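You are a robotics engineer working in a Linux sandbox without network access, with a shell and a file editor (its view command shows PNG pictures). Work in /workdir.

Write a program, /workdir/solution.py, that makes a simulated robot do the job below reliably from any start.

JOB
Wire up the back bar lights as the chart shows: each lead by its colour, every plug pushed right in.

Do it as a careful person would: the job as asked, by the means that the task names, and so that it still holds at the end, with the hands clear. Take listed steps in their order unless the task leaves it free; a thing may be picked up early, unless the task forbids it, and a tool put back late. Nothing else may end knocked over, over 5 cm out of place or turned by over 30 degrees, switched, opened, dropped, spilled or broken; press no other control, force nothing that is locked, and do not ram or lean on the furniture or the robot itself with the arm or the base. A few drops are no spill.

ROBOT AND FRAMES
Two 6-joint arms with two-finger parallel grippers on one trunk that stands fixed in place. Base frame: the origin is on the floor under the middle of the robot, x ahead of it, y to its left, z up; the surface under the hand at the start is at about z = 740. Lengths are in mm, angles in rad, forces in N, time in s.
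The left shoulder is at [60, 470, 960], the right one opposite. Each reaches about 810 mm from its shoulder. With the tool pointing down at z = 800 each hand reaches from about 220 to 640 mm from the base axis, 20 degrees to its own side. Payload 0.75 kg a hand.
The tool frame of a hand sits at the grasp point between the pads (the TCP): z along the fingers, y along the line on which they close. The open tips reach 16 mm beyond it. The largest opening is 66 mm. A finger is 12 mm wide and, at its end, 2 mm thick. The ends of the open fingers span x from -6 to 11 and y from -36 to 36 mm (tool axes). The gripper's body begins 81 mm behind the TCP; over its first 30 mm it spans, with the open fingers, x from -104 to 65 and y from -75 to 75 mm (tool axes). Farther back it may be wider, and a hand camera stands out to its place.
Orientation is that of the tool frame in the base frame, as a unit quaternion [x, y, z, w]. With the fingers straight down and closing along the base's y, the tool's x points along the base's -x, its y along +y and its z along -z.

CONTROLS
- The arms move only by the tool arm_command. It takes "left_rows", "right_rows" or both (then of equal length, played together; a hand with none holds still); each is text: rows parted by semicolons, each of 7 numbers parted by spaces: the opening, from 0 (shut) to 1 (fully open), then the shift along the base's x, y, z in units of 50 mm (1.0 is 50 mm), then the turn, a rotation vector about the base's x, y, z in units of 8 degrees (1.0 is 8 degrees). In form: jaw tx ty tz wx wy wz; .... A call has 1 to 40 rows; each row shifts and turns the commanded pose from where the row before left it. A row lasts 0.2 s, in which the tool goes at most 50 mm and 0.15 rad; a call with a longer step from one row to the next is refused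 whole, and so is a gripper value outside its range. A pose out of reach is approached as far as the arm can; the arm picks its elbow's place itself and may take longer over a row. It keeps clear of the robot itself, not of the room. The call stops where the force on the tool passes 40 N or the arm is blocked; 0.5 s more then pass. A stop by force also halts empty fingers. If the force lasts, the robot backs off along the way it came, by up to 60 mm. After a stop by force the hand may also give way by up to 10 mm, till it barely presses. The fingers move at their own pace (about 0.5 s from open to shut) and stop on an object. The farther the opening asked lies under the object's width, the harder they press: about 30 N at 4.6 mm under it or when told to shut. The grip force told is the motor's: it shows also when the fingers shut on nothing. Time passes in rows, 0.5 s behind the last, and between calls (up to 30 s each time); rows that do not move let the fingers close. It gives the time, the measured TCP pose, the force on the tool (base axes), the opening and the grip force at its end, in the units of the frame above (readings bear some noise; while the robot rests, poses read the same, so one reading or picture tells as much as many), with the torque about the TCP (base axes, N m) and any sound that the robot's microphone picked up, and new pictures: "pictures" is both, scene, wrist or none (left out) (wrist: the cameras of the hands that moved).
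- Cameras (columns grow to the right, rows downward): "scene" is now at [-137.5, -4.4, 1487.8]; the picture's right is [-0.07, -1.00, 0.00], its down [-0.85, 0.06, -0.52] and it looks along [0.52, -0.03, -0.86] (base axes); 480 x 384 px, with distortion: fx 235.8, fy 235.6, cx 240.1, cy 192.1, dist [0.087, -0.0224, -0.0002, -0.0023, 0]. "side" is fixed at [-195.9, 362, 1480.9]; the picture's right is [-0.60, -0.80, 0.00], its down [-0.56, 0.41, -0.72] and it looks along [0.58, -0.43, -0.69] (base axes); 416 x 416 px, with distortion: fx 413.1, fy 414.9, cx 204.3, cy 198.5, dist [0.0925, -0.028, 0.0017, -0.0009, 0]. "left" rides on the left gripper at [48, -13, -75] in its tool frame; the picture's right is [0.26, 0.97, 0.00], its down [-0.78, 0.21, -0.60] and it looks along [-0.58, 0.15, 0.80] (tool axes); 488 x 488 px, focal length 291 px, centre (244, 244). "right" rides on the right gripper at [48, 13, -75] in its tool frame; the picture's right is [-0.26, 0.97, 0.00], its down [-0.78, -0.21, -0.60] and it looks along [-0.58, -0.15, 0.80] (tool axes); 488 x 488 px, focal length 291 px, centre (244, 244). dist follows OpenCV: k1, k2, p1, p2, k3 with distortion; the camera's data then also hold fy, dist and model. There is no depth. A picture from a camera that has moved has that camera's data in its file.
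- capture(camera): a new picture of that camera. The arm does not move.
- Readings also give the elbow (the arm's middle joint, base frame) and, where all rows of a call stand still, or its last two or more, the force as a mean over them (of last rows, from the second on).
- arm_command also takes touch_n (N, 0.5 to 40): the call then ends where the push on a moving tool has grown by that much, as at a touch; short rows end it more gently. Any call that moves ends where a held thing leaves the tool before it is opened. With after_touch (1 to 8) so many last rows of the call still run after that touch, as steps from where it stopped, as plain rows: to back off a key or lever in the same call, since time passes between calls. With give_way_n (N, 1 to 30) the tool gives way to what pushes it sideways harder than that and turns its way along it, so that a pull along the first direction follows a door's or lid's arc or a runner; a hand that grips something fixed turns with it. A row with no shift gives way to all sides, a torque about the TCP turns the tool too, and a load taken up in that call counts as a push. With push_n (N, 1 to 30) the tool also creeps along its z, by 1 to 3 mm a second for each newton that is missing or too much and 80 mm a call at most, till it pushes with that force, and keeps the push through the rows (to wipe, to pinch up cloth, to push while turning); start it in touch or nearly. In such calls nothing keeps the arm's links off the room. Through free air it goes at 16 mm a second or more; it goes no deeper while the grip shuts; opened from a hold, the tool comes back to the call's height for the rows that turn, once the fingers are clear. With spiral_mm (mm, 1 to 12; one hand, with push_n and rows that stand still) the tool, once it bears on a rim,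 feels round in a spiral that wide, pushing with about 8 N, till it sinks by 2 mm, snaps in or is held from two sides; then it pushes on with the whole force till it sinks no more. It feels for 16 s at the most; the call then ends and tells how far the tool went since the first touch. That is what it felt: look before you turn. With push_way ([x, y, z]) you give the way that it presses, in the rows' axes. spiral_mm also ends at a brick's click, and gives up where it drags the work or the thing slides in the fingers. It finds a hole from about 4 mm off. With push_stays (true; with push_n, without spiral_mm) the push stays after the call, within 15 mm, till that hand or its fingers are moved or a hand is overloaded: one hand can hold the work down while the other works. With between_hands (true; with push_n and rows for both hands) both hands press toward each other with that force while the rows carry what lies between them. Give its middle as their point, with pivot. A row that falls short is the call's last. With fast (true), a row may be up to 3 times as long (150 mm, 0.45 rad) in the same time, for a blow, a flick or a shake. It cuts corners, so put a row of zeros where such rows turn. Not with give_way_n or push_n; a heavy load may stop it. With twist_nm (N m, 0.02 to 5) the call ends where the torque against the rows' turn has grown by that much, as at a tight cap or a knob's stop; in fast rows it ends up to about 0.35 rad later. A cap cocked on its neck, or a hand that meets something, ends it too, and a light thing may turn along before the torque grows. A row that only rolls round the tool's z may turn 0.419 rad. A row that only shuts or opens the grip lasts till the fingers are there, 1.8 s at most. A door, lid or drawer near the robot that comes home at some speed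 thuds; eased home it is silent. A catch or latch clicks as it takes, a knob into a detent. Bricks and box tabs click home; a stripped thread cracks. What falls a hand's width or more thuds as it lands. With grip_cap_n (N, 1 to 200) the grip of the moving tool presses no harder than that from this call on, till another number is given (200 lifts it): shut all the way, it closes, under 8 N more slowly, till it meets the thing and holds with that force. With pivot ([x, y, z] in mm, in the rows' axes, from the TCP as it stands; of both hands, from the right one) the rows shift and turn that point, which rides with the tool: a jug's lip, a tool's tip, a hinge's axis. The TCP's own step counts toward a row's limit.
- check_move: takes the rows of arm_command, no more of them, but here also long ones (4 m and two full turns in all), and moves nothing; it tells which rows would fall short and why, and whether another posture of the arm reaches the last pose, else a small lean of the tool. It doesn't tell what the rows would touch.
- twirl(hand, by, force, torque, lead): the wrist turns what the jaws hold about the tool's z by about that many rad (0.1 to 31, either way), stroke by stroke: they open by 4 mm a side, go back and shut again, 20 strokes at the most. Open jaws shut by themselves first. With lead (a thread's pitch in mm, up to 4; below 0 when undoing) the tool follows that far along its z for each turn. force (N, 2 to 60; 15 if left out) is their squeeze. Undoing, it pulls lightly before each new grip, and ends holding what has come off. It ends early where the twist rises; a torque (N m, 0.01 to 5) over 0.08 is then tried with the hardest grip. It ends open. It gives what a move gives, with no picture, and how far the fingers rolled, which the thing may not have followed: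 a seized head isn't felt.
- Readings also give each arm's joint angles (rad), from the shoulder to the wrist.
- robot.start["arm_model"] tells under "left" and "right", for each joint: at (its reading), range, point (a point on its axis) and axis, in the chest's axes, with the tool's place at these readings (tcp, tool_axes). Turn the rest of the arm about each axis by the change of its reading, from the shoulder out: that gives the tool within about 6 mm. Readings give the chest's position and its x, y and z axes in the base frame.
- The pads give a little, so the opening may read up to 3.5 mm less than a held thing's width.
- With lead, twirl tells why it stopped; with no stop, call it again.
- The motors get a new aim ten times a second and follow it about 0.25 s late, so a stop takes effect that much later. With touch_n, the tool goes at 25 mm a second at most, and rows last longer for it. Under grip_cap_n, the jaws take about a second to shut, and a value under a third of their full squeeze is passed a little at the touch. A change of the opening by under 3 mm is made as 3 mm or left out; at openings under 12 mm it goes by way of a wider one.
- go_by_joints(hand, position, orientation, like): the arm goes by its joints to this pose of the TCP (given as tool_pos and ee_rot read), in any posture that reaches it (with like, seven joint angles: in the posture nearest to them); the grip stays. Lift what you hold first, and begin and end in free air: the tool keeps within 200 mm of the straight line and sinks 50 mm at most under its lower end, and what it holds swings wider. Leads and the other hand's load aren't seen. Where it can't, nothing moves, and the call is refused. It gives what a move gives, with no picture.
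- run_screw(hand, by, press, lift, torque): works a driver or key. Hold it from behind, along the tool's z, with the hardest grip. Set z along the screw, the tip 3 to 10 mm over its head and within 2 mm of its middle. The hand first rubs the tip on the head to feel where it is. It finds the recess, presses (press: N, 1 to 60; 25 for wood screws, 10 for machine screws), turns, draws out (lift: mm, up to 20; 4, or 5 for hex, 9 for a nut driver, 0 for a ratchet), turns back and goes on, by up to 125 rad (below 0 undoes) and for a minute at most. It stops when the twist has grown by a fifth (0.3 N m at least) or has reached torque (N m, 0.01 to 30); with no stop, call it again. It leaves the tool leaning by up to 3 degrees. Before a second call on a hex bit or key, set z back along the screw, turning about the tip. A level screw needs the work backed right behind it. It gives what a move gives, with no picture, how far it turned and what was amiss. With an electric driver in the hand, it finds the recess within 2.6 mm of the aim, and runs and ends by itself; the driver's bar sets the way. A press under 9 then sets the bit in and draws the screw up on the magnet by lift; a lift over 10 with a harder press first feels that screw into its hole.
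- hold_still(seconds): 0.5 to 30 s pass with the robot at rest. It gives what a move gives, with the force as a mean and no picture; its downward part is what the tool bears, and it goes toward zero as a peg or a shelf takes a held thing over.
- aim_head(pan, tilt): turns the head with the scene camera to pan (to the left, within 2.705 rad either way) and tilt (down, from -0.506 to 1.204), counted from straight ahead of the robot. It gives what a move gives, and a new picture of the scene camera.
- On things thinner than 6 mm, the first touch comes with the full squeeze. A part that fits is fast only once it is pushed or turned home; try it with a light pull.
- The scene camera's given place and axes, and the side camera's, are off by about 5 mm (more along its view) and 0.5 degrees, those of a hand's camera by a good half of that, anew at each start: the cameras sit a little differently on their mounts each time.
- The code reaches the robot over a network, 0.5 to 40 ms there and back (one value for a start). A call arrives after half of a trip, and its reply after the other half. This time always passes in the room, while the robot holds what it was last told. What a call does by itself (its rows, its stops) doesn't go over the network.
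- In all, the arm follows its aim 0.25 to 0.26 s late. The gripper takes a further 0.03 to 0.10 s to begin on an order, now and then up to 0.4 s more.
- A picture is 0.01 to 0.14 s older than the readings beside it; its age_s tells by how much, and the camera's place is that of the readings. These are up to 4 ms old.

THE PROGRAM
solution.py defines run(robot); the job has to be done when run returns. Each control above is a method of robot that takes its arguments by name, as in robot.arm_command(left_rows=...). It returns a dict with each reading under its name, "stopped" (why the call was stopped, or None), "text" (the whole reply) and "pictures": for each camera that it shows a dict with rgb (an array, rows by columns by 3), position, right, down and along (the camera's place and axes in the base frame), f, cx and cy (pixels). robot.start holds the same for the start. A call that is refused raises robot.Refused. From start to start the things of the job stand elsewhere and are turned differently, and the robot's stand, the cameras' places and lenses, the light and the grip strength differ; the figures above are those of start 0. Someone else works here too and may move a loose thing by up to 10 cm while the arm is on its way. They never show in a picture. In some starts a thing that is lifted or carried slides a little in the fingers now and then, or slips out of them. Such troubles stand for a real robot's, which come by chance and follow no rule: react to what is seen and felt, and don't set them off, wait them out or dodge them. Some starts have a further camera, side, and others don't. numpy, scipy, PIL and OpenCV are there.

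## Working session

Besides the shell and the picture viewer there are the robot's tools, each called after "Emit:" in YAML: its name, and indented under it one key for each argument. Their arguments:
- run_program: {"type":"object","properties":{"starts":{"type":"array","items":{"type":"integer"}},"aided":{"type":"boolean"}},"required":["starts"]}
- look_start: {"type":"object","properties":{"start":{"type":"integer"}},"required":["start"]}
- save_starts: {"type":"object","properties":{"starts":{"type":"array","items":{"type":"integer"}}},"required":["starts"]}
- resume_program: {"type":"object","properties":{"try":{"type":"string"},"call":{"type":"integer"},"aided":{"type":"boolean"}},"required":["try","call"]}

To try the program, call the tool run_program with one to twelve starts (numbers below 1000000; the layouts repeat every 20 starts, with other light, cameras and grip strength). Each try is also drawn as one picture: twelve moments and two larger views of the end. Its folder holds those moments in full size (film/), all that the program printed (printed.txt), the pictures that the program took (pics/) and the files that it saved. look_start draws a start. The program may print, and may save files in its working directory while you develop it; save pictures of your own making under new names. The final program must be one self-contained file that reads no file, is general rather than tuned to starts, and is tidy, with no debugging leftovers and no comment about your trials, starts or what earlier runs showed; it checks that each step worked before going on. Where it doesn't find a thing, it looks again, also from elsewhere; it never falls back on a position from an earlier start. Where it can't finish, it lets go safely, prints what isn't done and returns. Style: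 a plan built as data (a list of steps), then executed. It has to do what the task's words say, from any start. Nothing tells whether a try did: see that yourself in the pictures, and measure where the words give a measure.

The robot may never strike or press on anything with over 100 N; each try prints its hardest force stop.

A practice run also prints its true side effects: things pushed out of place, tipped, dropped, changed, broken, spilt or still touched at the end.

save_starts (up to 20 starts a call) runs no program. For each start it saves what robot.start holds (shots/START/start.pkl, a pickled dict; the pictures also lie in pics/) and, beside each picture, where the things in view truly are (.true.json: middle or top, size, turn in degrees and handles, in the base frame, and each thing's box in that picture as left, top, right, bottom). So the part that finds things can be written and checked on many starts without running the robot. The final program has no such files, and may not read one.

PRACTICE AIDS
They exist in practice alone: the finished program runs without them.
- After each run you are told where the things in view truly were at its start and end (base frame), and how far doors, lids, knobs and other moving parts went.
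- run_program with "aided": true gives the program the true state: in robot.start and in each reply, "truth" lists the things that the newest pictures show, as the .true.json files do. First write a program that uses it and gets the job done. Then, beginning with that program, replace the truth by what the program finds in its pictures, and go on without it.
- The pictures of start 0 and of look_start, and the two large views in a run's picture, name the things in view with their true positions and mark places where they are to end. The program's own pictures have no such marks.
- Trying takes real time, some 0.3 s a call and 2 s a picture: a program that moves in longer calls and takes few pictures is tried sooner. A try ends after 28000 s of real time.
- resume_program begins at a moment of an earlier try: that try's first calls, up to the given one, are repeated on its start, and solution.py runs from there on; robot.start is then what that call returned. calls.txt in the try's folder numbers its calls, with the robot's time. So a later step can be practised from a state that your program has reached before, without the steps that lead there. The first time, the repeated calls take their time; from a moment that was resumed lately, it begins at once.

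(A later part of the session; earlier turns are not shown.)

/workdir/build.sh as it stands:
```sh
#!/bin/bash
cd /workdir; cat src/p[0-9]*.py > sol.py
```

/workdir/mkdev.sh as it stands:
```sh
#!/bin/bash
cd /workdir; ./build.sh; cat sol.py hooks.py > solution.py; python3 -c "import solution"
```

```bash
cd /workdir && ls && ./mkdev.sh && wc -l sol.py solution.py && ls runs | tail -20
```

```text
__pycache__
build.sh
dev.py
devlog.py
exp009.py
fing.py
fr.py
fr2.py
hooks.py
hull.py
kfit.py
kin.py
mkdev.sh
mont.py
ortho.py
ortho2.py
pics
plot.py
runs
sfm.py
shots
sol.py
solution.py
src
src_010
start0
t_ba.py
t_ba2.py
t_board.py
t_c9.py
t_c9b.py
t_cal.py
t_col.py
t_dump.py
t_fit.py
t_fit2.py
t_fit3.py
t_fit4.py
t_fp.py
t_grip.py
t_hold.py
t_k.py
t_kp.py
t_kp2.py
t_kp3.py
t_lay.py
t_off.py
t_plug.py
t_plugdim.py
t_push.py
t_rest.py
t_rest2.py
t_sag.py
v
  1828 sol.py
  1914 solution.py
  3742 total
003_start7
004_start5
004_start9
005_start13
006_start1
006_start11
006_start6
007_start1
007_start13
008_start1
008_start13
008_start21
009_start1
009_start13
010_start1
010_start13
010_start15
010_start19
010_start3
010_start9
```

```bash
cd /workdir && cat src/p1_*.py src/p2_*.py src/p3_*.py
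```

```text
from contextlib import suppress
from itertools import product

import cv2
import numpy as np
from scipy.optimize import minimize
from scipy.spatial.transform import Rotation

TABLE_Z = 740.0
HANDS = ("left", "right")
SIDE = {"left": 1.0, "right": -1.0}
EX, EY, EZ = np.eye(3)


# ---------------------------------------------------------------- geometry

def turn(vector):
    """The rotation matrix of a rotation vector."""
    return cv2.Rodrigues(np.asarray(vector, float))[0]


def turn_vector(matrix):
    return Rotation.from_matrix(matrix).as_rotvec()


def unit(vector):
    return vector / np.linalg.norm(vector, axis=-1, keepdims=True)


def wrap(angle):
    return (angle + np.pi) % (2 * np.pi) - np.pi


def distance(a, b):
    return np.linalg.norm(np.subtract(a, b), axis=-1)


def heading(yaw):
    return np.array([np.cos(yaw), np.sin(yaw), 0.0])


class Pose:
    """A frame: its origin p and its axes, the columns of R."""

    def __init__(self, p, R=None):
        self.p = np.array(p, float)
        self.R = np.eye(3) if R is None else R

    def __mul__(self, other):
        return Pose(self.p + self.R @ other.p, self.R @ other.R)

    def inverse(self):
        return Pose(-self.R.T @ self.p, self.R.T)

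    def outer(self, points):
        return np.asarray(points, float) @ self.R.T + self.p

    def inner(self, points):
        return (np.asarray(points, float) - self.p) @ self.R

    def shifted(self, shift):
        return Pose(self.p + shift, self.R)

    def twist_to(self, other):
        return turn_vector(other.R @ self.R.T)

    def is_near(self, other, shift, angle):
        return distance(self.p, other.p) < shift and np.linalg.norm(self.twist_to(other)) < angle


def tool_axes(yaw, pitch=0.0, roll=0.0):
    """Fingers down and closing across the heading yaw, their tips leaning forward by
    pitch, the whole hand rolled about the heading by roll."""
    return turn(EZ * yaw) @ turn(EX * roll) @ turn(EY * (np.pi - pitch))


class Chain:
    """The kinematics of one arm: waist, shoulder, elbow and a wrist whose three axes meet."""

    MOVING = [0, 1, 3, 4, 5, 6]
    STIFFNESS = np.array([85.0, 240.0, 230.0, 38.0, 150.0, 30.0])  # N m per rad

    def __init__(self, start, hand):
        model = start["arm_model"][hand]
        points = np.array(model["point"])[self.MOVING] + start["chest position"]
        at = np.array(model["at"])[self.MOVING]
        upper = points[2] - points[1]
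        self.range = np.array(model["range"])[self.MOVING]
        self.sense = np.sign(model["axis"][0][2])
        self.shoulder = points[1]
        self.upper = np.linalg.norm(upper)
        self.bend = np.arctan2(upper @ heading(self.sense * at[0]), upper[2]) - at[1]
        self.fore = np.linalg.norm(points[4] - points[2])
        self.hand = np.linalg.norm(np.add(model["tcp"], start["chest position"]) - points[4])

    def forward(self, q):
        """The tool's pose, and a point on each joint's axis with that axis."""
        waist = turn(EZ * self.sense * q[0])
        elbow = self.shoulder + self.upper * waist @ turn(EY * (q[1] + self.bend)) @ EZ
        fore = waist @ turn(EY * (q[1] + q[2]))
        wrist = elbow + self.fore * fore[:, 2]
        hand = fore @ turn(EZ * self.sense * q[3]) @ turn(EY * q[4])
        return (Pose(wrist + self.hand * hand[:, 2], hand @ turn(EZ * self.sense * q[5])),
                np.array([self.shoulder, self.shoulder, elbow, wrist, wrist, wrist]),
                np.array([self.sense * EZ, waist[:, 1], waist[:, 1], self.sense * fore[:, 2],
                          hand[:, 1], self.sense * hand[:, 2]]))

    def solve(self, pose):
        """The joint angles for a pose, and how much farther the arm could stretch."""
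        span = pose.p - self.hand * pose.R[:, 2] - self.shoulder
        spare = self.upper + self.fore - np.linalg.norm(span)
        a, b, c = self.upper, self.fore, np.linalg.norm(span) + min(spare - 0.01, 0)
        bearing, lean = np.arctan2(span[1], span[0]), np.arctan2(np.hypot(*span[:2]), span[2])
        shoulder = lean - np.arccos((a * a + c * c - b * b) / (2 * a * c)) - self.bend
        fore = lean + np.arccos((b * b + c * c - a * a) / (2 * b * c))
        M = turn(EY * -fore) @ turn(EZ * -bearing) @ pose.R
        return np.array([self.sense * bearing, shoulder, fore - shoulder,
                         self.sense * np.arctan2(M[1, 2], M[0, 2]), np.arccos(np.clip(M[2, 2], -1, 1)),
                         self.sense * np.arctan2(M[2, 1], -M[2, 0])]), spare

    def reading(self, reply, hand):
        """The joint angles of a reply, their rounding undone by the tool's position."""
        q = np.array(reply[f"{hand}_joint angles"])[self.MOVING]
        tool, points, axes = self.forward(q)
        jacobian = np.cross(axes, tool.p - points).T
        return q + jacobian.T @ np.linalg.solve(jacobian @ jacobian.T + 1e4 * np.eye(3),
                                                reply[f"{hand}_tool_pos"] - tool.p)

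    def give(self, q, force):
        """The shift and turn by which a command must lead the tool to press with a force."""
        tool, points, axes = self.forward(q)
        jacobian = np.hstack([np.cross(axes, tool.p - points), axes]).T
        return jacobian @ (force @ jacobian[:3] / 1000 / self.STIFFNESS)

    def weight_torques(self, q):
        """Roughly what each joint bears of the arm's own weight (N m)."""
        tool, points, axes = self.forward(q)
        shoulder, elbow, wrist = points[1:4]
        middles = np.array([(shoulder + elbow) / 2, (2 * elbow + wrist) / 3, (elbow + 5 * wrist) / 6,
                            tool.outer([0, 0, -95]), tool.outer([-15, 0, -110])])
        masses = np.array([1.2, 0.9, 0.4, 0.3, 0.7])
        torques = np.zeros(6)
        for j in range(1, 6):
            lever = masses[j - 1:] @ (middles[j - 1:] - points[j]) / 1000
            torques[j] = axes[j] @ np.cross(lever, -9.81 * EZ)
        return torques


class View:
    """A picture and the pose of its camera (x right, y down, z along the view)."""

    def __init__(self, picture):
        self.rgb = np.asarray(picture["rgb"], np.float32)
        axes = np.array([picture["right"], picture["down"], picture["along"]]).T
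        self.pose = Pose(picture["position"], Rotation.from_matrix(axes).as_matrix())
        self.focal = np.array([picture["f"], picture.get("fy", picture["f"])])
        self.centre = np.array([picture["cx"], picture["cy"]]) - 0.5
        self.dist = picture.get("dist")
        self.clear = np.ones(self.rgb.shape[:2], np.float32)
        self.marks = 0  # how many of the board's marks were matched in it

    def project(self, points, pose=None):
        local = (pose or self.pose).inner(points)
        xy = local[..., :2] / np.maximum(local[..., 2:], 1.0)
        if self.dist is not None:
            k1, k2, p1, p2 = self.dist[:4]
            x, y = xy[..., 0], xy[..., 1]
            r2 = np.minimum(x * x + y * y, 3.0)
            radial = 1 + k1 * r2 + k2 * r2 * r2
            xy = np.stack([x * radial + 2 * p1 * x * y + p2 * (r2 + 2 * x * x),
                           y * radial + 2 * p2 * x * y + p1 * (r2 + 2 * y * y)], -1)
        return xy * self.focal + self.centre

    def derivative(self, points):
        """How the pixels of points change as these move (distortion aside)."""
        x, y, z = self.pose.inner(points).T
        zero = np.zeros_like(z)
        local = np.array([[1 / z, zero, -x / z ** 2], [zero, 1 / z, -y / z ** 2]])
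        return self.focal[0] * local.transpose(2, 0, 1) @ self.pose.R.T

    def hide(self, corners, pose=None):
        """Marks the picture as unusable where a convex solid shows."""
        ahead = (pose or self.pose).inner(corners)[:, 2] > 3
        if ahead.sum() > 2:
            outline = np.clip(self.project(corners[ahead], pose), -8000, 8000)
            hull = cv2.convexHull(np.round(outline).astype(np.int32))
            cv2.fillConvexPoly(self.clear, hull, 0)
            cv2.polylines(self.clear, [hull], True, 0, 3)

    def sample(self, points, image=None):
        """What the picture shows at a grid of points, and where nothing hides them."""
        uv = np.clip(self.project(points), -100, 2000).astype(np.float32)
        image = self.rgb if image is None else image
        return (cv2.remap(image, uv, None, cv2.INTER_LINEAR, borderMode=cv2.BORDER_REPLICATE),
                cv2.remap(self.clear, uv, None, cv2.INTER_LINEAR) > 0.99)


def grid(origin, across, down, columns, rows):
    """Points origin + column * across + row * down."""
    return (np.asarray(origin, float) + np.arange(columns)[None, :, None] * across
            + np.arange(rows)[:, None, None] * down)


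def box(xs, ys, zs):
    return np.array([(x, y, z) for x in xs for y in ys for z in zs], float)


# ---------------------------------------------------------------- the board
# The board's frame: origin on the table under the middle of the row of front faces,
# x into the sockets, y to the left.

DECK_Z, SOCKET_Z, LID_Z = 14.0, 30.0, 54.0
TABLE_FRONT, TABLE_SIDE = -270.0, 650.0

# name: middle y, width, depth, colour, shade of its print against the housing
DEVICES = {
    "power pack": (332.5, 110, 70, (45, 43, 40), 1),
    "dimmer": (192.5, 100, 70, (205, 205, 198), -1),
    "splitter": (12.5, 190, 60, (115, 120, 128), 1),
    "shelf light": (-152.5, 70, 70, (170, 170, 172), -1),
    "menu light": (-252.5, 70, 70, (185, 140, 30), -1),
    "till light": (-352.5, 70, 70, (25, 70, 50), 1),
}
LAMP_X, LAMP_RADIUS, LAMP_Z = 42.0, 24.0, 106.0

# name: device, y, the housing's shade between the hole (0) and its ring (1)
SOCKETS = {
    "power pack OUT": ("power pack", 307.5, 0.0),
    "dimmer IN": ("dimmer", 218.5, 1.0),
    "dimmer OUT": ("dimmer", 166.5, 1.0),
    "splitter IN": ("splitter", 81.5, 0.55),
    "splitter A": ("splitter", 35.5, 0.55),
    "splitter B": ("splitter", -10.5, 0.55),
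    "splitter C": ("splitter", -56.5, 0.55),
    "shelf light": ("shelf light", -152.5, 1.0),
    "menu light": ("menu light", -252.5, 0.6),
    "till light": ("till light", -352.5, 0.15),
}

# device, face, text, middle y, middle z (front) or x (lid), width, height
LABELS = [
    ("power pack", "front", "OUT", 307.4, 45.6, 31.2, 10.5),
    ("dimmer", "front", "IN", 218.4, 45.4, 14.0, 10.5),
    ("dimmer", "front", "OUT", 166.3, 45.5, 31.4, 10.5),
    ("splitter", "front", "IN", 81.6, 45.5, 14.0, 10.5),
    ("splitter", "front", "A", 35.8, 45.6, 10.6, 10.5),
    ("splitter", "front", "B", -10.4, 45.4, 9.3, 10.5),
    ("splitter", "front", "C", -56.5, 45.4, 9.9, 10.5),
    ("shelf light", "front", "SHELF", -152.2, 45.3, 40.3, 9.0),
    ("menu light", "front", "MENU", -252.2, 45.5, 39.1, 9.3),
    ("till light", "front", "TILL", -352.1, 45.4, 32.4, 10.7),
    ("power pack", "lid", "OUT", 307.5, 8.4, 34.2, 11.7),
    ("dimmer", "lid", "IN", 218.5, 8.2, 14.8, 11.5),
    ("dimmer", "lid", "OUT", 166.3, 8.3, 33.8, 11.5),
    ("splitter", "lid", "IN", 81.7, 7.0, 12.9, 10.0),
    ("splitter", "lid", "A", 35.6, 7.2, 9.8, 10.0),
    ("splitter", "lid", "B", -10.5, 7.0, 8.8, 10.0),
    ("splitter", "lid", "C", -56.5, 7.2, 9.5, 10.0),
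    ("shelf light", "lid", "SHELF", -152.3, 8.5, 40.2, 9.0),
    ("menu light", "lid", "MENU", -252.3, 8.6, 39.0, 9.3),
    ("till light", "lid", "TILL", -352.4, 8.3, 35.7, 12.0),
    ("dimmer", "lid", "DIMMER", 192.3, 57.8, 83.7, 14.0),
    ("splitter", "lid", "SPLITTER", 12.8, 49.5, 94.7, 13.5),
]

# Bold capitals 72 high: the advance, then the strokes' middle lines as x, y, x, y, ...
GLYPHS = {
    "A": (72, [7, 0, 36, 70, 64, 0], [17, 22, 55, 22]),
    "B": (72, [14, 37, 46, 37, 57, 32, 60, 21, 56, 10, 45, 6, 14, 6, 14, 66, 44, 66, 54, 62,
               56, 52, 53, 42, 46, 37]),
    "C": (72, [61, 51, 53, 63, 38, 67, 22, 62, 13, 48, 12, 30, 18, 12, 29, 5, 44, 5, 55, 11,
               61, 23]),
    "D": (72, [14, 6, 14, 66, 42, 66, 54, 59, 60, 44, 60, 28, 54, 13, 42, 6, 14, 6]),
    "E": (67, [61, 66, 14, 66, 14, 6, 62, 6], [14, 37, 58, 37]),
    "F": (61, [57, 66, 14, 66, 14, 0], [14, 35, 54, 35]),
    "H": (72, [14, 0, 14, 72], [58, 0, 58, 72], [14, 37, 58, 37]),
    "I": (28, [14, 0, 14, 72]),
    "L": (61, [14, 72, 14, 6, 58, 6]),
    "M": (83, [13, 0, 13, 72], [18, 70, 42, 2, 65, 70], [70, 72, 70, 0]),
    "N": (72, [13, 0, 13, 72], [17, 68, 55, 4], [59, 0, 59, 72]),
    "O": (78, [39, 67, 24, 63, 14, 51, 11, 36, 14, 20, 24, 8, 39, 5, 54, 8, 64, 20, 67, 36,
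               64, 51, 54, 63, 39, 67]),
    "P": (67, [14, 0, 14, 66, 42, 66, 53, 60, 56, 49, 53, 38, 42, 32, 14, 32]),
    "R": (72, [14, 0, 14, 66, 45, 66, 56, 61, 59, 50, 55, 39, 44, 34, 14, 34], [41, 33, 62, 0]),
    "S": (67, [54, 52, 48, 63, 33, 67, 18, 63, 12, 53, 17, 43, 34, 37, 51, 31, 56, 20, 50, 8,
               34, 5, 18, 9, 10, 21]),
    "T": (61, [2, 66, 59, 66], [30, 66, 30, 0]),
    "U": (72, [14, 72, 14, 24, 19, 10, 29, 5, 43, 5, 53, 10, 58, 24, 58, 72]),
}


def lettering(text):
    """A word's ink, cut to its edges."""
    ink = np.zeros((73, sum(GLYPHS[letter][0] for letter in text)), np.uint8)
    left = 0
    for letter in text:
        advance, *strokes = GLYPHS[letter]
        for stroke in strokes:
            line = np.reshape(stroke, (-1, 2)) * [1, -1] + [left, 72]
            cv2.polylines(ink, [line.astype(np.int32)], False, 255, 13)
        left += advance
    used = np.nonzero(ink.any(0))[0]
    return ink[:, used[0]:used[-1] + 1].astype(np.float32) / 255


def shifted_correlation(image, valid, pattern):
    """The normalised correlation of a pattern with the valid part of an image at each
    shift, and the share of the pattern's contrast that lies on that part."""
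    def correlate(a, b):
        return cv2.matchTemplate(a, b, cv2.TM_CCORR)
    valid = valid.astype(np.float32)
    image = (image - image[valid > 0].mean()) * valid
    pattern = pattern - pattern.mean()
    ones = np.ones_like(pattern)
    count = np.maximum(correlate(valid, ones), 1)
    sum_i, sum_p = correlate(image, ones), correlate(valid, pattern)
    var_i = correlate(image * image, ones) - sum_i ** 2 / count
    var_p = correlate(valid, pattern * pattern) - sum_p ** 2 / count
    both = correlate(image, pattern) - sum_i * sum_p / count
    return (both / np.sqrt(np.maximum(var_i, count) * np.maximum(var_p, 1e-3)),
            var_p / (pattern * pattern).sum())


def peak_of(score):
    """The highest point of a map as (column, row), between its cells; None at its rim."""
    row, column = np.unravel_index(np.argmax(score), score.shape)
    if not (0 < row < score.shape[0] - 1 and 0 < column < score.shape[1] - 1):
        return None
    def between(a, b, c):
        return 0.5 * (a - c) / min(a - 2 * b + c, -1e-9)
    return np.array([column + between(*score[row, column - 1:column + 2]),
                     row + between(*score[row - 1:row + 2, column])])


class Mark:
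    """A printed word or a socket on one face of a device, and how it looks from ahead."""

    CELL = 1 / 3

    def __init__(self, name, face, y, height, pattern):
        self.name, self.pattern = name, cv2.GaussianBlur(pattern, (0, 0), 1.0)
< truncated lines 342-344 >
...wn, self.normal = (-EZ, -EX) if face == "front" else (-EX, EZ)
        self.middle = np.array([0, y, height] if face == "front" else [height, y, LID_Z], float)

    @classmethod
    def label(cls, device, face, text, y, height, width, size):
        fine = cv2.resize(lettering(text), (round(width * 12), round(size * 12)))
        shape = np.array([round(size / cls.CELL) + 8, round(width / cls.CELL) + 12])
        pad = shape * 4 - fine.shape
        fine = np.pad(fine, [(n // 2, n - n // 2) for n in pad])
        pattern = cv2.resize(fine, tuple(shape[::-1]), interpolation=cv2.INTER_AREA)
        return cls(f"{device}, {face}: {text}", face, y, height, pattern * DEVICES[device][4])

    @classmethod
    def socket(cls, name):
        _, y, shade = SOCKETS[name]
        radius = np.hypot(*np.mgrid[-16:17, -16:17]) * cls.CELL
        pattern = np.interp(radius, [2.7, 3.0, 3.5, 3.8], [0, 1, 1, shade])
        return cls(name, "front", y, SOCKET_Z, pattern.astype(np.float32))

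    def find(self, view, grey, board, reach):
        """Looks for the mark within reach (mm) of where it should be. Gives a point of it,
        that point's pixel and how far this may be off."""
        sight = board.inner(view.pose.p) - self.middle
        far = np.linalg.norm(sight)
        facing = sight @ self.normal / far
        pixel = view.project(board.outer(self.middle))
        if facing < 0.3 or far > 520 * np.sqrt(facing) or np.abs(pixel - 244).max() > 300:
            return None
        if reach > (6 if self.is_socket else 14) and self.pattern.size < 2500:
            return None
        rim = np.ceil(np.array([reach, reach / facing]) / self.CELL).astype(int) + 1
        size = np.array(self.pattern.shape[::-1])
        steps = np.array([self.across, self.down]) * self.CELL
        corner = self.middle - ((size - 1) / 2 + rim) @ steps
        image, valid = view.sample(board.outer(grid(corner, *steps, *(size + 2 * rim))), grey)
        if valid.sum() < 200:
            return None
        score, seen = shifted_correlation(image, valid, self.pattern)
        least = 0.7 if self.is_socket or reach > 8 else np.clip(1200 / self.pattern.size, 0.25, 0.7)
        peak = peak_of(score * np.clip((seen - least) * 20 + 1, 0, 1))
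        if peak is None:
            return None
        column, row = np.round(peak).astype(int)
        if score[row, column] < 0.62 or seen[row - 1:row + 2, column - 1:column + 2].min() < least:
            return None
        used = np.argwhere(valid[row:row + size[1], column:column + size[0]]).mean(0)[::-1]
        point = self.middle + (used - (size - 1) / 2) @ steps
        noise = 0.2 + (25 if self.is_socket else 40 / seen[row, column]) / far
        return point, view.project(board.outer(point + (peak - rim) @ steps)), noise


MARKS = [Mark.label(*label) for label in LABELS] + [Mark.socket(name) for name in SOCKETS]


def opponent(rgb):
    """Brightness and two colour differences, on a scale that the exposure only shifts."""
    r, g, b = np.moveaxis(np.log(np.asarray(rgb, np.float32) + 15), -1, 0)
    return np.stack([(r + g + b) / 3, 2 * (r - g), 1.5 * ((r + g) / 2 - b)], -1)


def find_board(view):
    """The board's pose, from a distant view of its row of housings, and the match."""
    cell = 3.0
    pattern = np.full((30, 276, 3), (140, 122, 95), np.float32)
    for y, width, depth, colour, _ in DEVICES.values():
        columns = slice(round(138 - (y + width / 2) / cell), round(138 - (y - width / 2) / cell))
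        pattern[round(22 - min(depth, 66) / cell):22, columns] = colour
        pattern[22:29, columns] = np.multiply(colour, 0.7)
    pattern = cv2.GaussianBlur(opponent(pattern), (0, 0), 1.0)
    colours = opponent(view.rgb)
    best = (-1.0, None)
    for yaw in np.radians(np.arange(-12, 12.1, 1.0)):
        frame = Pose([0, 0, TABLE_Z], turn(EZ * yaw))
        image, _ = view.sample(frame.outer(grid([850, 750, LID_Z], -EY * cell, -EX * cell, 500, 190)),
                               colours)
        score = cv2.matchTemplate(image, pattern, cv2.TM_CCOEFF_NORMED)
        peak = peak_of(score)
        if peak is not None and score.max() > best[0]:
            origin = [850 - (peak[1] + 21.5) * cell, 750 - (peak[0] + 137.5) * cell, 0]
            best = (float(score.max()), Pose(frame.outer(origin), frame.R))
    return best[1], best[0]


# ---------------------------------------------------------------- where things truly are

# The hand camera's place in the left tool frame; the right one is its mirror image.
MOUNT = Pose([48.4, -12.85, -74.7], Rotation.from_matrix(np.array(
    [[0.256, 0.9667, 0], [-0.7758, 0.2054, -0.5966], [-0.5767, 0.1527, 0.8025]]).T).as_matrix())

# A finger in the tool frame, y counted outward from its pad.
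FINGER = np.array([(9, 0, 16.1), (-0.8, 0, 16.1), (9, 2.4, 16.1), (-0.8, 2.4, 16.1),
                   (-20.9, 5.5, -40), (16.4, 17.4, -20), (28, 4.5, -40), (28, 22, -40),
                   (28, 8, -60), (30, 32, -62), (-30, 8.5, -70), (-30, 30, -70)])
FINGER_EDGES = [(0, 1, 0.2, 0.8), (1, 4, 0.05, 0.9), (2, 5, 0.05, 0.8)]


def finger_points(points, side, width):
    return (points + [0, width / 2, 0]) * [1, side, 1]


def edge_offsets(image, pixels, normals, reach):
    """How far along its normal each pixel lies from the best step from dark to light."""
    steps = np.arange(-reach, reach + 0.1, 0.5)
    uv = (pixels[:, None] + normals[:, None] * steps[None, :, None]).astype(np.float32)
    profile = cv2.remap(image, uv, None, cv2.INTER_LINEAR)
    rise = profile[:, 2:] - profile[:, :-2]
    behind = np.maximum(np.arange(rise.shape[1]) - 4, 0)
    rise = rise * (np.maximum.accumulate(profile, 1)[:, behind] < 75)
    best = np.clip(rise.argmax(1), 1, rise.shape[1] - 2)
    a, b, c = (rise[np.arange(len(best)), best + k] for k in (-1, 0, 1))
    offsets = steps[best + 1] + 0.25 * (a - c) / np.minimum(a - 2 * b + c, -1e-6)
    return offsets, (b > 8) & (np.abs(offsets) < reach) & (np.abs(pixels - 244).max(1) < 240)


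class Calibration:
    """A Kalman filter for the board's place and, for each arm, the errors of its joint
    readings and of its camera's mount. Hand pictures of the board and fingers feed it."""

    BOARD = slice(0, 3)
    SPREADS = {
        "offset": [0.012, 0.012, 0.012, 0.04, 0.04, 0.04],
        "sag": [0, 0.0015, 0.0025, 0.006, 0.006, 0.006],
        "play": [0, 0, 0, 0.003, 0.003, 0.003],
        "drift": [0.0012, 0.0012, 0.0015, 0.003, 0.003, 0.003],
        "mount": [2.8, 2.8, 2.8, 0.005, 0.005, 0.005],
    }

    def __init__(self, chains, board):
        self.chains = chains
        spreads = [9.0, 9.0, 0.015]
        self.part = {}
        for hand in HANDS:
            for name, values in self.SPREADS.items():
                self.part[hand, name] = slice(len(spreads), len(spreads) + 6)
                spreads += values
        self.scale = np.array(spreads)
        self.x, self.P = np.zeros(len(spreads)), np.eye(len(spreads))
        self.first_board = board
        self.last_q = {}
        self.sightings = {hand: 0 for hand in HANDS}

    def value(self, hand, name):
        part = self.part[hand, name]
        return self.x[part] * self.scale[part]

    @property
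    def board(self):
        dx, dy, yaw = self.x[self.BOARD] * self.scale[self.BOARD]
        return Pose(self.first_board.p + [dx, dy, 0], turn(EZ * yaw) @ self.first_board.R)

    def mount(self, hand):
        mirror = np.array([1, SIDE[hand], 1])
        error = self.value(hand, "mount")
        axes = mirror[:, None] * MOUNT.R * [SIDE[hand], 1, 1]
        return Pose(MOUNT.p * mirror + error[:3], turn(error[3:]) @ axes)

    def gains(self, hand, q):
        """How much each kind of error moves each joint in this posture."""
        torques = self.chains[hand].weight_torques(q)
        kept = np.exp(-np.linalg.norm(q - self.last_q.get(hand, q)) / 0.6)
        return {"offset": 1.0, "sag": torques, "play": np.tanh(torques / 0.05), "drift": kept}

    def joint_errors(self, hand, q):
        return sum(gain * self.value(hand, name) for name, gain in self.gains(hand, q).items())

    def tool(self, hand, q):
        """Where the tool truly is when the joints read q."""
        return self.chains[hand].forward(q + self.joint_errors(hand, q))[0]

    def linearise(self, view, hand, q, points):
        """The pixels of points of the board, and their derivatives by the state."""
        tool, on_axes, axes = self.chains[hand].forward(q + self.joint_errors(hand, q))
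        view.pose = camera = tool * self.mount(hand)
        board = self.board
        places = board.outer(points)
        moves = np.zeros((len(points), len(self.x), 3))
        moves[:, :2] = EX, EY
        moves[:, 2] = np.cross(EZ, places - board.p)
        by_joint = -np.cross(axes, places[:, None] - on_axes)
        for name, gain in self.gains(hand, q).items():
            moves[:, self.part[hand, name]] = by_joint * np.reshape(gain, (-1, 1))
        moves[:, self.part[hand, "mount"]] = -np.concatenate(
            [np.tile(tool.R.T, (len(points), 1, 1)),
             np.cross(tool.R.T, (places - camera.p)[:, None])], 1)
        return view.project(places), view.derivative(places) @ moves.transpose(0, 2, 1) * self.scale

    def fit(self, prior, measure, rounds):
        """Moves the state from its prior to the best robust fit; gives the new covariance."""
        for tolerance in rounds:
            misses, slopes = measure()
            weights = 1 / (1 + (misses ** 2).sum(1) / tolerance ** 2) ** 2
            H = (slopes * np.sqrt(weights)[:, None, None]).reshape(-1, len(prior))
            r = (misses * np.sqrt(weights)[:, None]).ravel() + H @ (self.x - prior)
            gain = np.linalg.solve(H @ self.P @ H.T + np.eye(len(H)), H @ self.P).T
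            self.x = prior + gain @ r
        P = self.P - gain @ H @ self.P
        return (P + P.T) / 2

    def see_fingers(self, view, hand, width):
        """Sets the camera's mount by the outline of the open fingers."""
        image = cv2.GaussianBlur(view.rgb.mean(2), (0, 0), 0.8)
        points, ahead, inside = [], [], []
        for side in (1, -1):
            corners = finger_points(FINGER, side, width)
            for a, b, first, last in FINGER_EDGES:
                for share in np.linspace(first, last, 8):
                    points.append(corners[a] + (corners[b] - corners[a]) * share)
                    ahead.append(points[-1] + unit(corners[b] - corners[a]))
                    inside.append(finger_points(np.array([3, 2, 0]), side, width))
        points = np.array(points)
        prior, part = self.x.copy(), self.part[hand, "mount"]
        for reach in (22, 16, 12, 8, 5, 3, 3):
            view.pose = self.mount(hand)
            pixels = view.project(points)
            normals = unit(view.project(ahead) - pixels)[:, ::-1] * [1, -1]
            normals *= np.sign(((pixels - view.project(inside)) * normals).sum(1))[:, None]
            offsets, found = edge_offsets(image, pixels, normals, reach)
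            edges = pixels + normals * offsets[:, None]

            def measure():
                view.pose = self.mount(hand)
                moves = np.zeros((len(points), len(prior), 3))
                moves[:, part] = -np.concatenate(
                    [np.tile(np.eye(3), (len(points), 1, 1)),
                     np.cross(np.eye(3), (points - view.pose.p)[:, None])], 1)
                slopes = normals[:, None] @ view.derivative(points) @ moves.transpose(0, 2, 1)
                misses = ((edges - view.project(points)) * normals).sum(1, keepdims=True)
                return misses[found] / 0.5, slopes[found] * self.scale / 0.5

            if found.sum() < 12:
                break
            P = self.fit(prior, measure, [reach, reach / 2, reach / 2])
        if (found & (np.abs(offsets) < 0.8)).mean() < 0.75:
            self.x = prior
            return False
        self.P = P
        return True

    def move_on(self, hand, q):
        """Forgets the part of the joints' errors that held only in the last posture."""
        kept = min(self.gains(hand, q)["drift"], 0.985)
        part = self.part[hand, "drift"]
        self.x[part] *= kept
        self.P[part] *= kept
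        self.P[:, part] *= kept
        self.P[part, part] += (1 - kept ** 2) * np.eye(6)
        self.last_q[hand] = q

    def match(self, view, hand, q, prior):
        """Fits the state, from where it stands, to the board's marks in a hand picture.
        Gives the names of those that fit and the new covariance."""
        grey = view.rgb.mean(2)
        middles = np.array([mark.middle for mark in MARKS])
        P, fitting = self.P, []
        for _ in range(3):
            _, slopes = self.linearise(view, hand, q, middles)
            ranges = distance(self.board.outer(middles), view.pose.p)
            doubts = np.sqrt(np.einsum("nij,jk,nik->n", slopes, P, slopes)) * ranges / view.focal[0]
            found = [(mark, mark.find(view, grey, self.board, min(2.5 * doubt + 1.5, 30)))
                     for mark, doubt in zip(MARKS, doubts)]
            found = [(mark, *match) for mark, match in found if match is not None]
            if not found:
                return [], self.P
            seen, points, pixels, noise = map(np.array, zip(*found))

            def measure():
                expected, slopes = self.linearise(view, hand, q, points)
                return (pixels - expected) / noise[:, None], slopes / noise[:, None, None]

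            P = self.fit(prior, measure, [300, 60, 20, 8, 4, 4])
            fitting = [mark.name for mark, miss in zip(seen, measure()[0]) if np.hypot(*miss) < 3]
            if doubts[np.argmin(ranges)] < 2.0 and len(fitting) == len(found):
                break
        return fitting, P

    def see_board(self, view, hand, q):
        """Sets a hand picture's pose by the board's marks in it, and tells how many fit.
        Till an arm has seen the board, several errors of its wrist are tried."""
        self.move_on(hand, q)
        prior, known = self.x.copy(), self.sightings[hand] > 0
        errors = sorted(product((0, -1.6, 1.6), repeat=3), key=np.linalg.norm)
        for error in errors[:1 if known else None]:
            self.x = prior.copy()
            self.x[self.part[hand, "offset"]][3:] += error
            fitting, P = self.match(view, hand, q, prior)
            change = self.x - prior
            surprise = change @ np.linalg.solve(self.P + 1e-9 * np.eye(len(prior)), change)
            if len(fitting) > (0 if known else 3) and surprise < 12 * len(fitting):
                self.P = P
                self.sightings[hand] += 1
                break
        else:
            self.x, fitting = prior, []
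        view.pose = self.tool(hand, q) * self.mount(hand)
        return len(fitting)

    def hide_fingers(self, view, hand, width):
        for side in (1, -1):
            view.hide(finger_points(FINGER, side, width), self.mount(hand))
```

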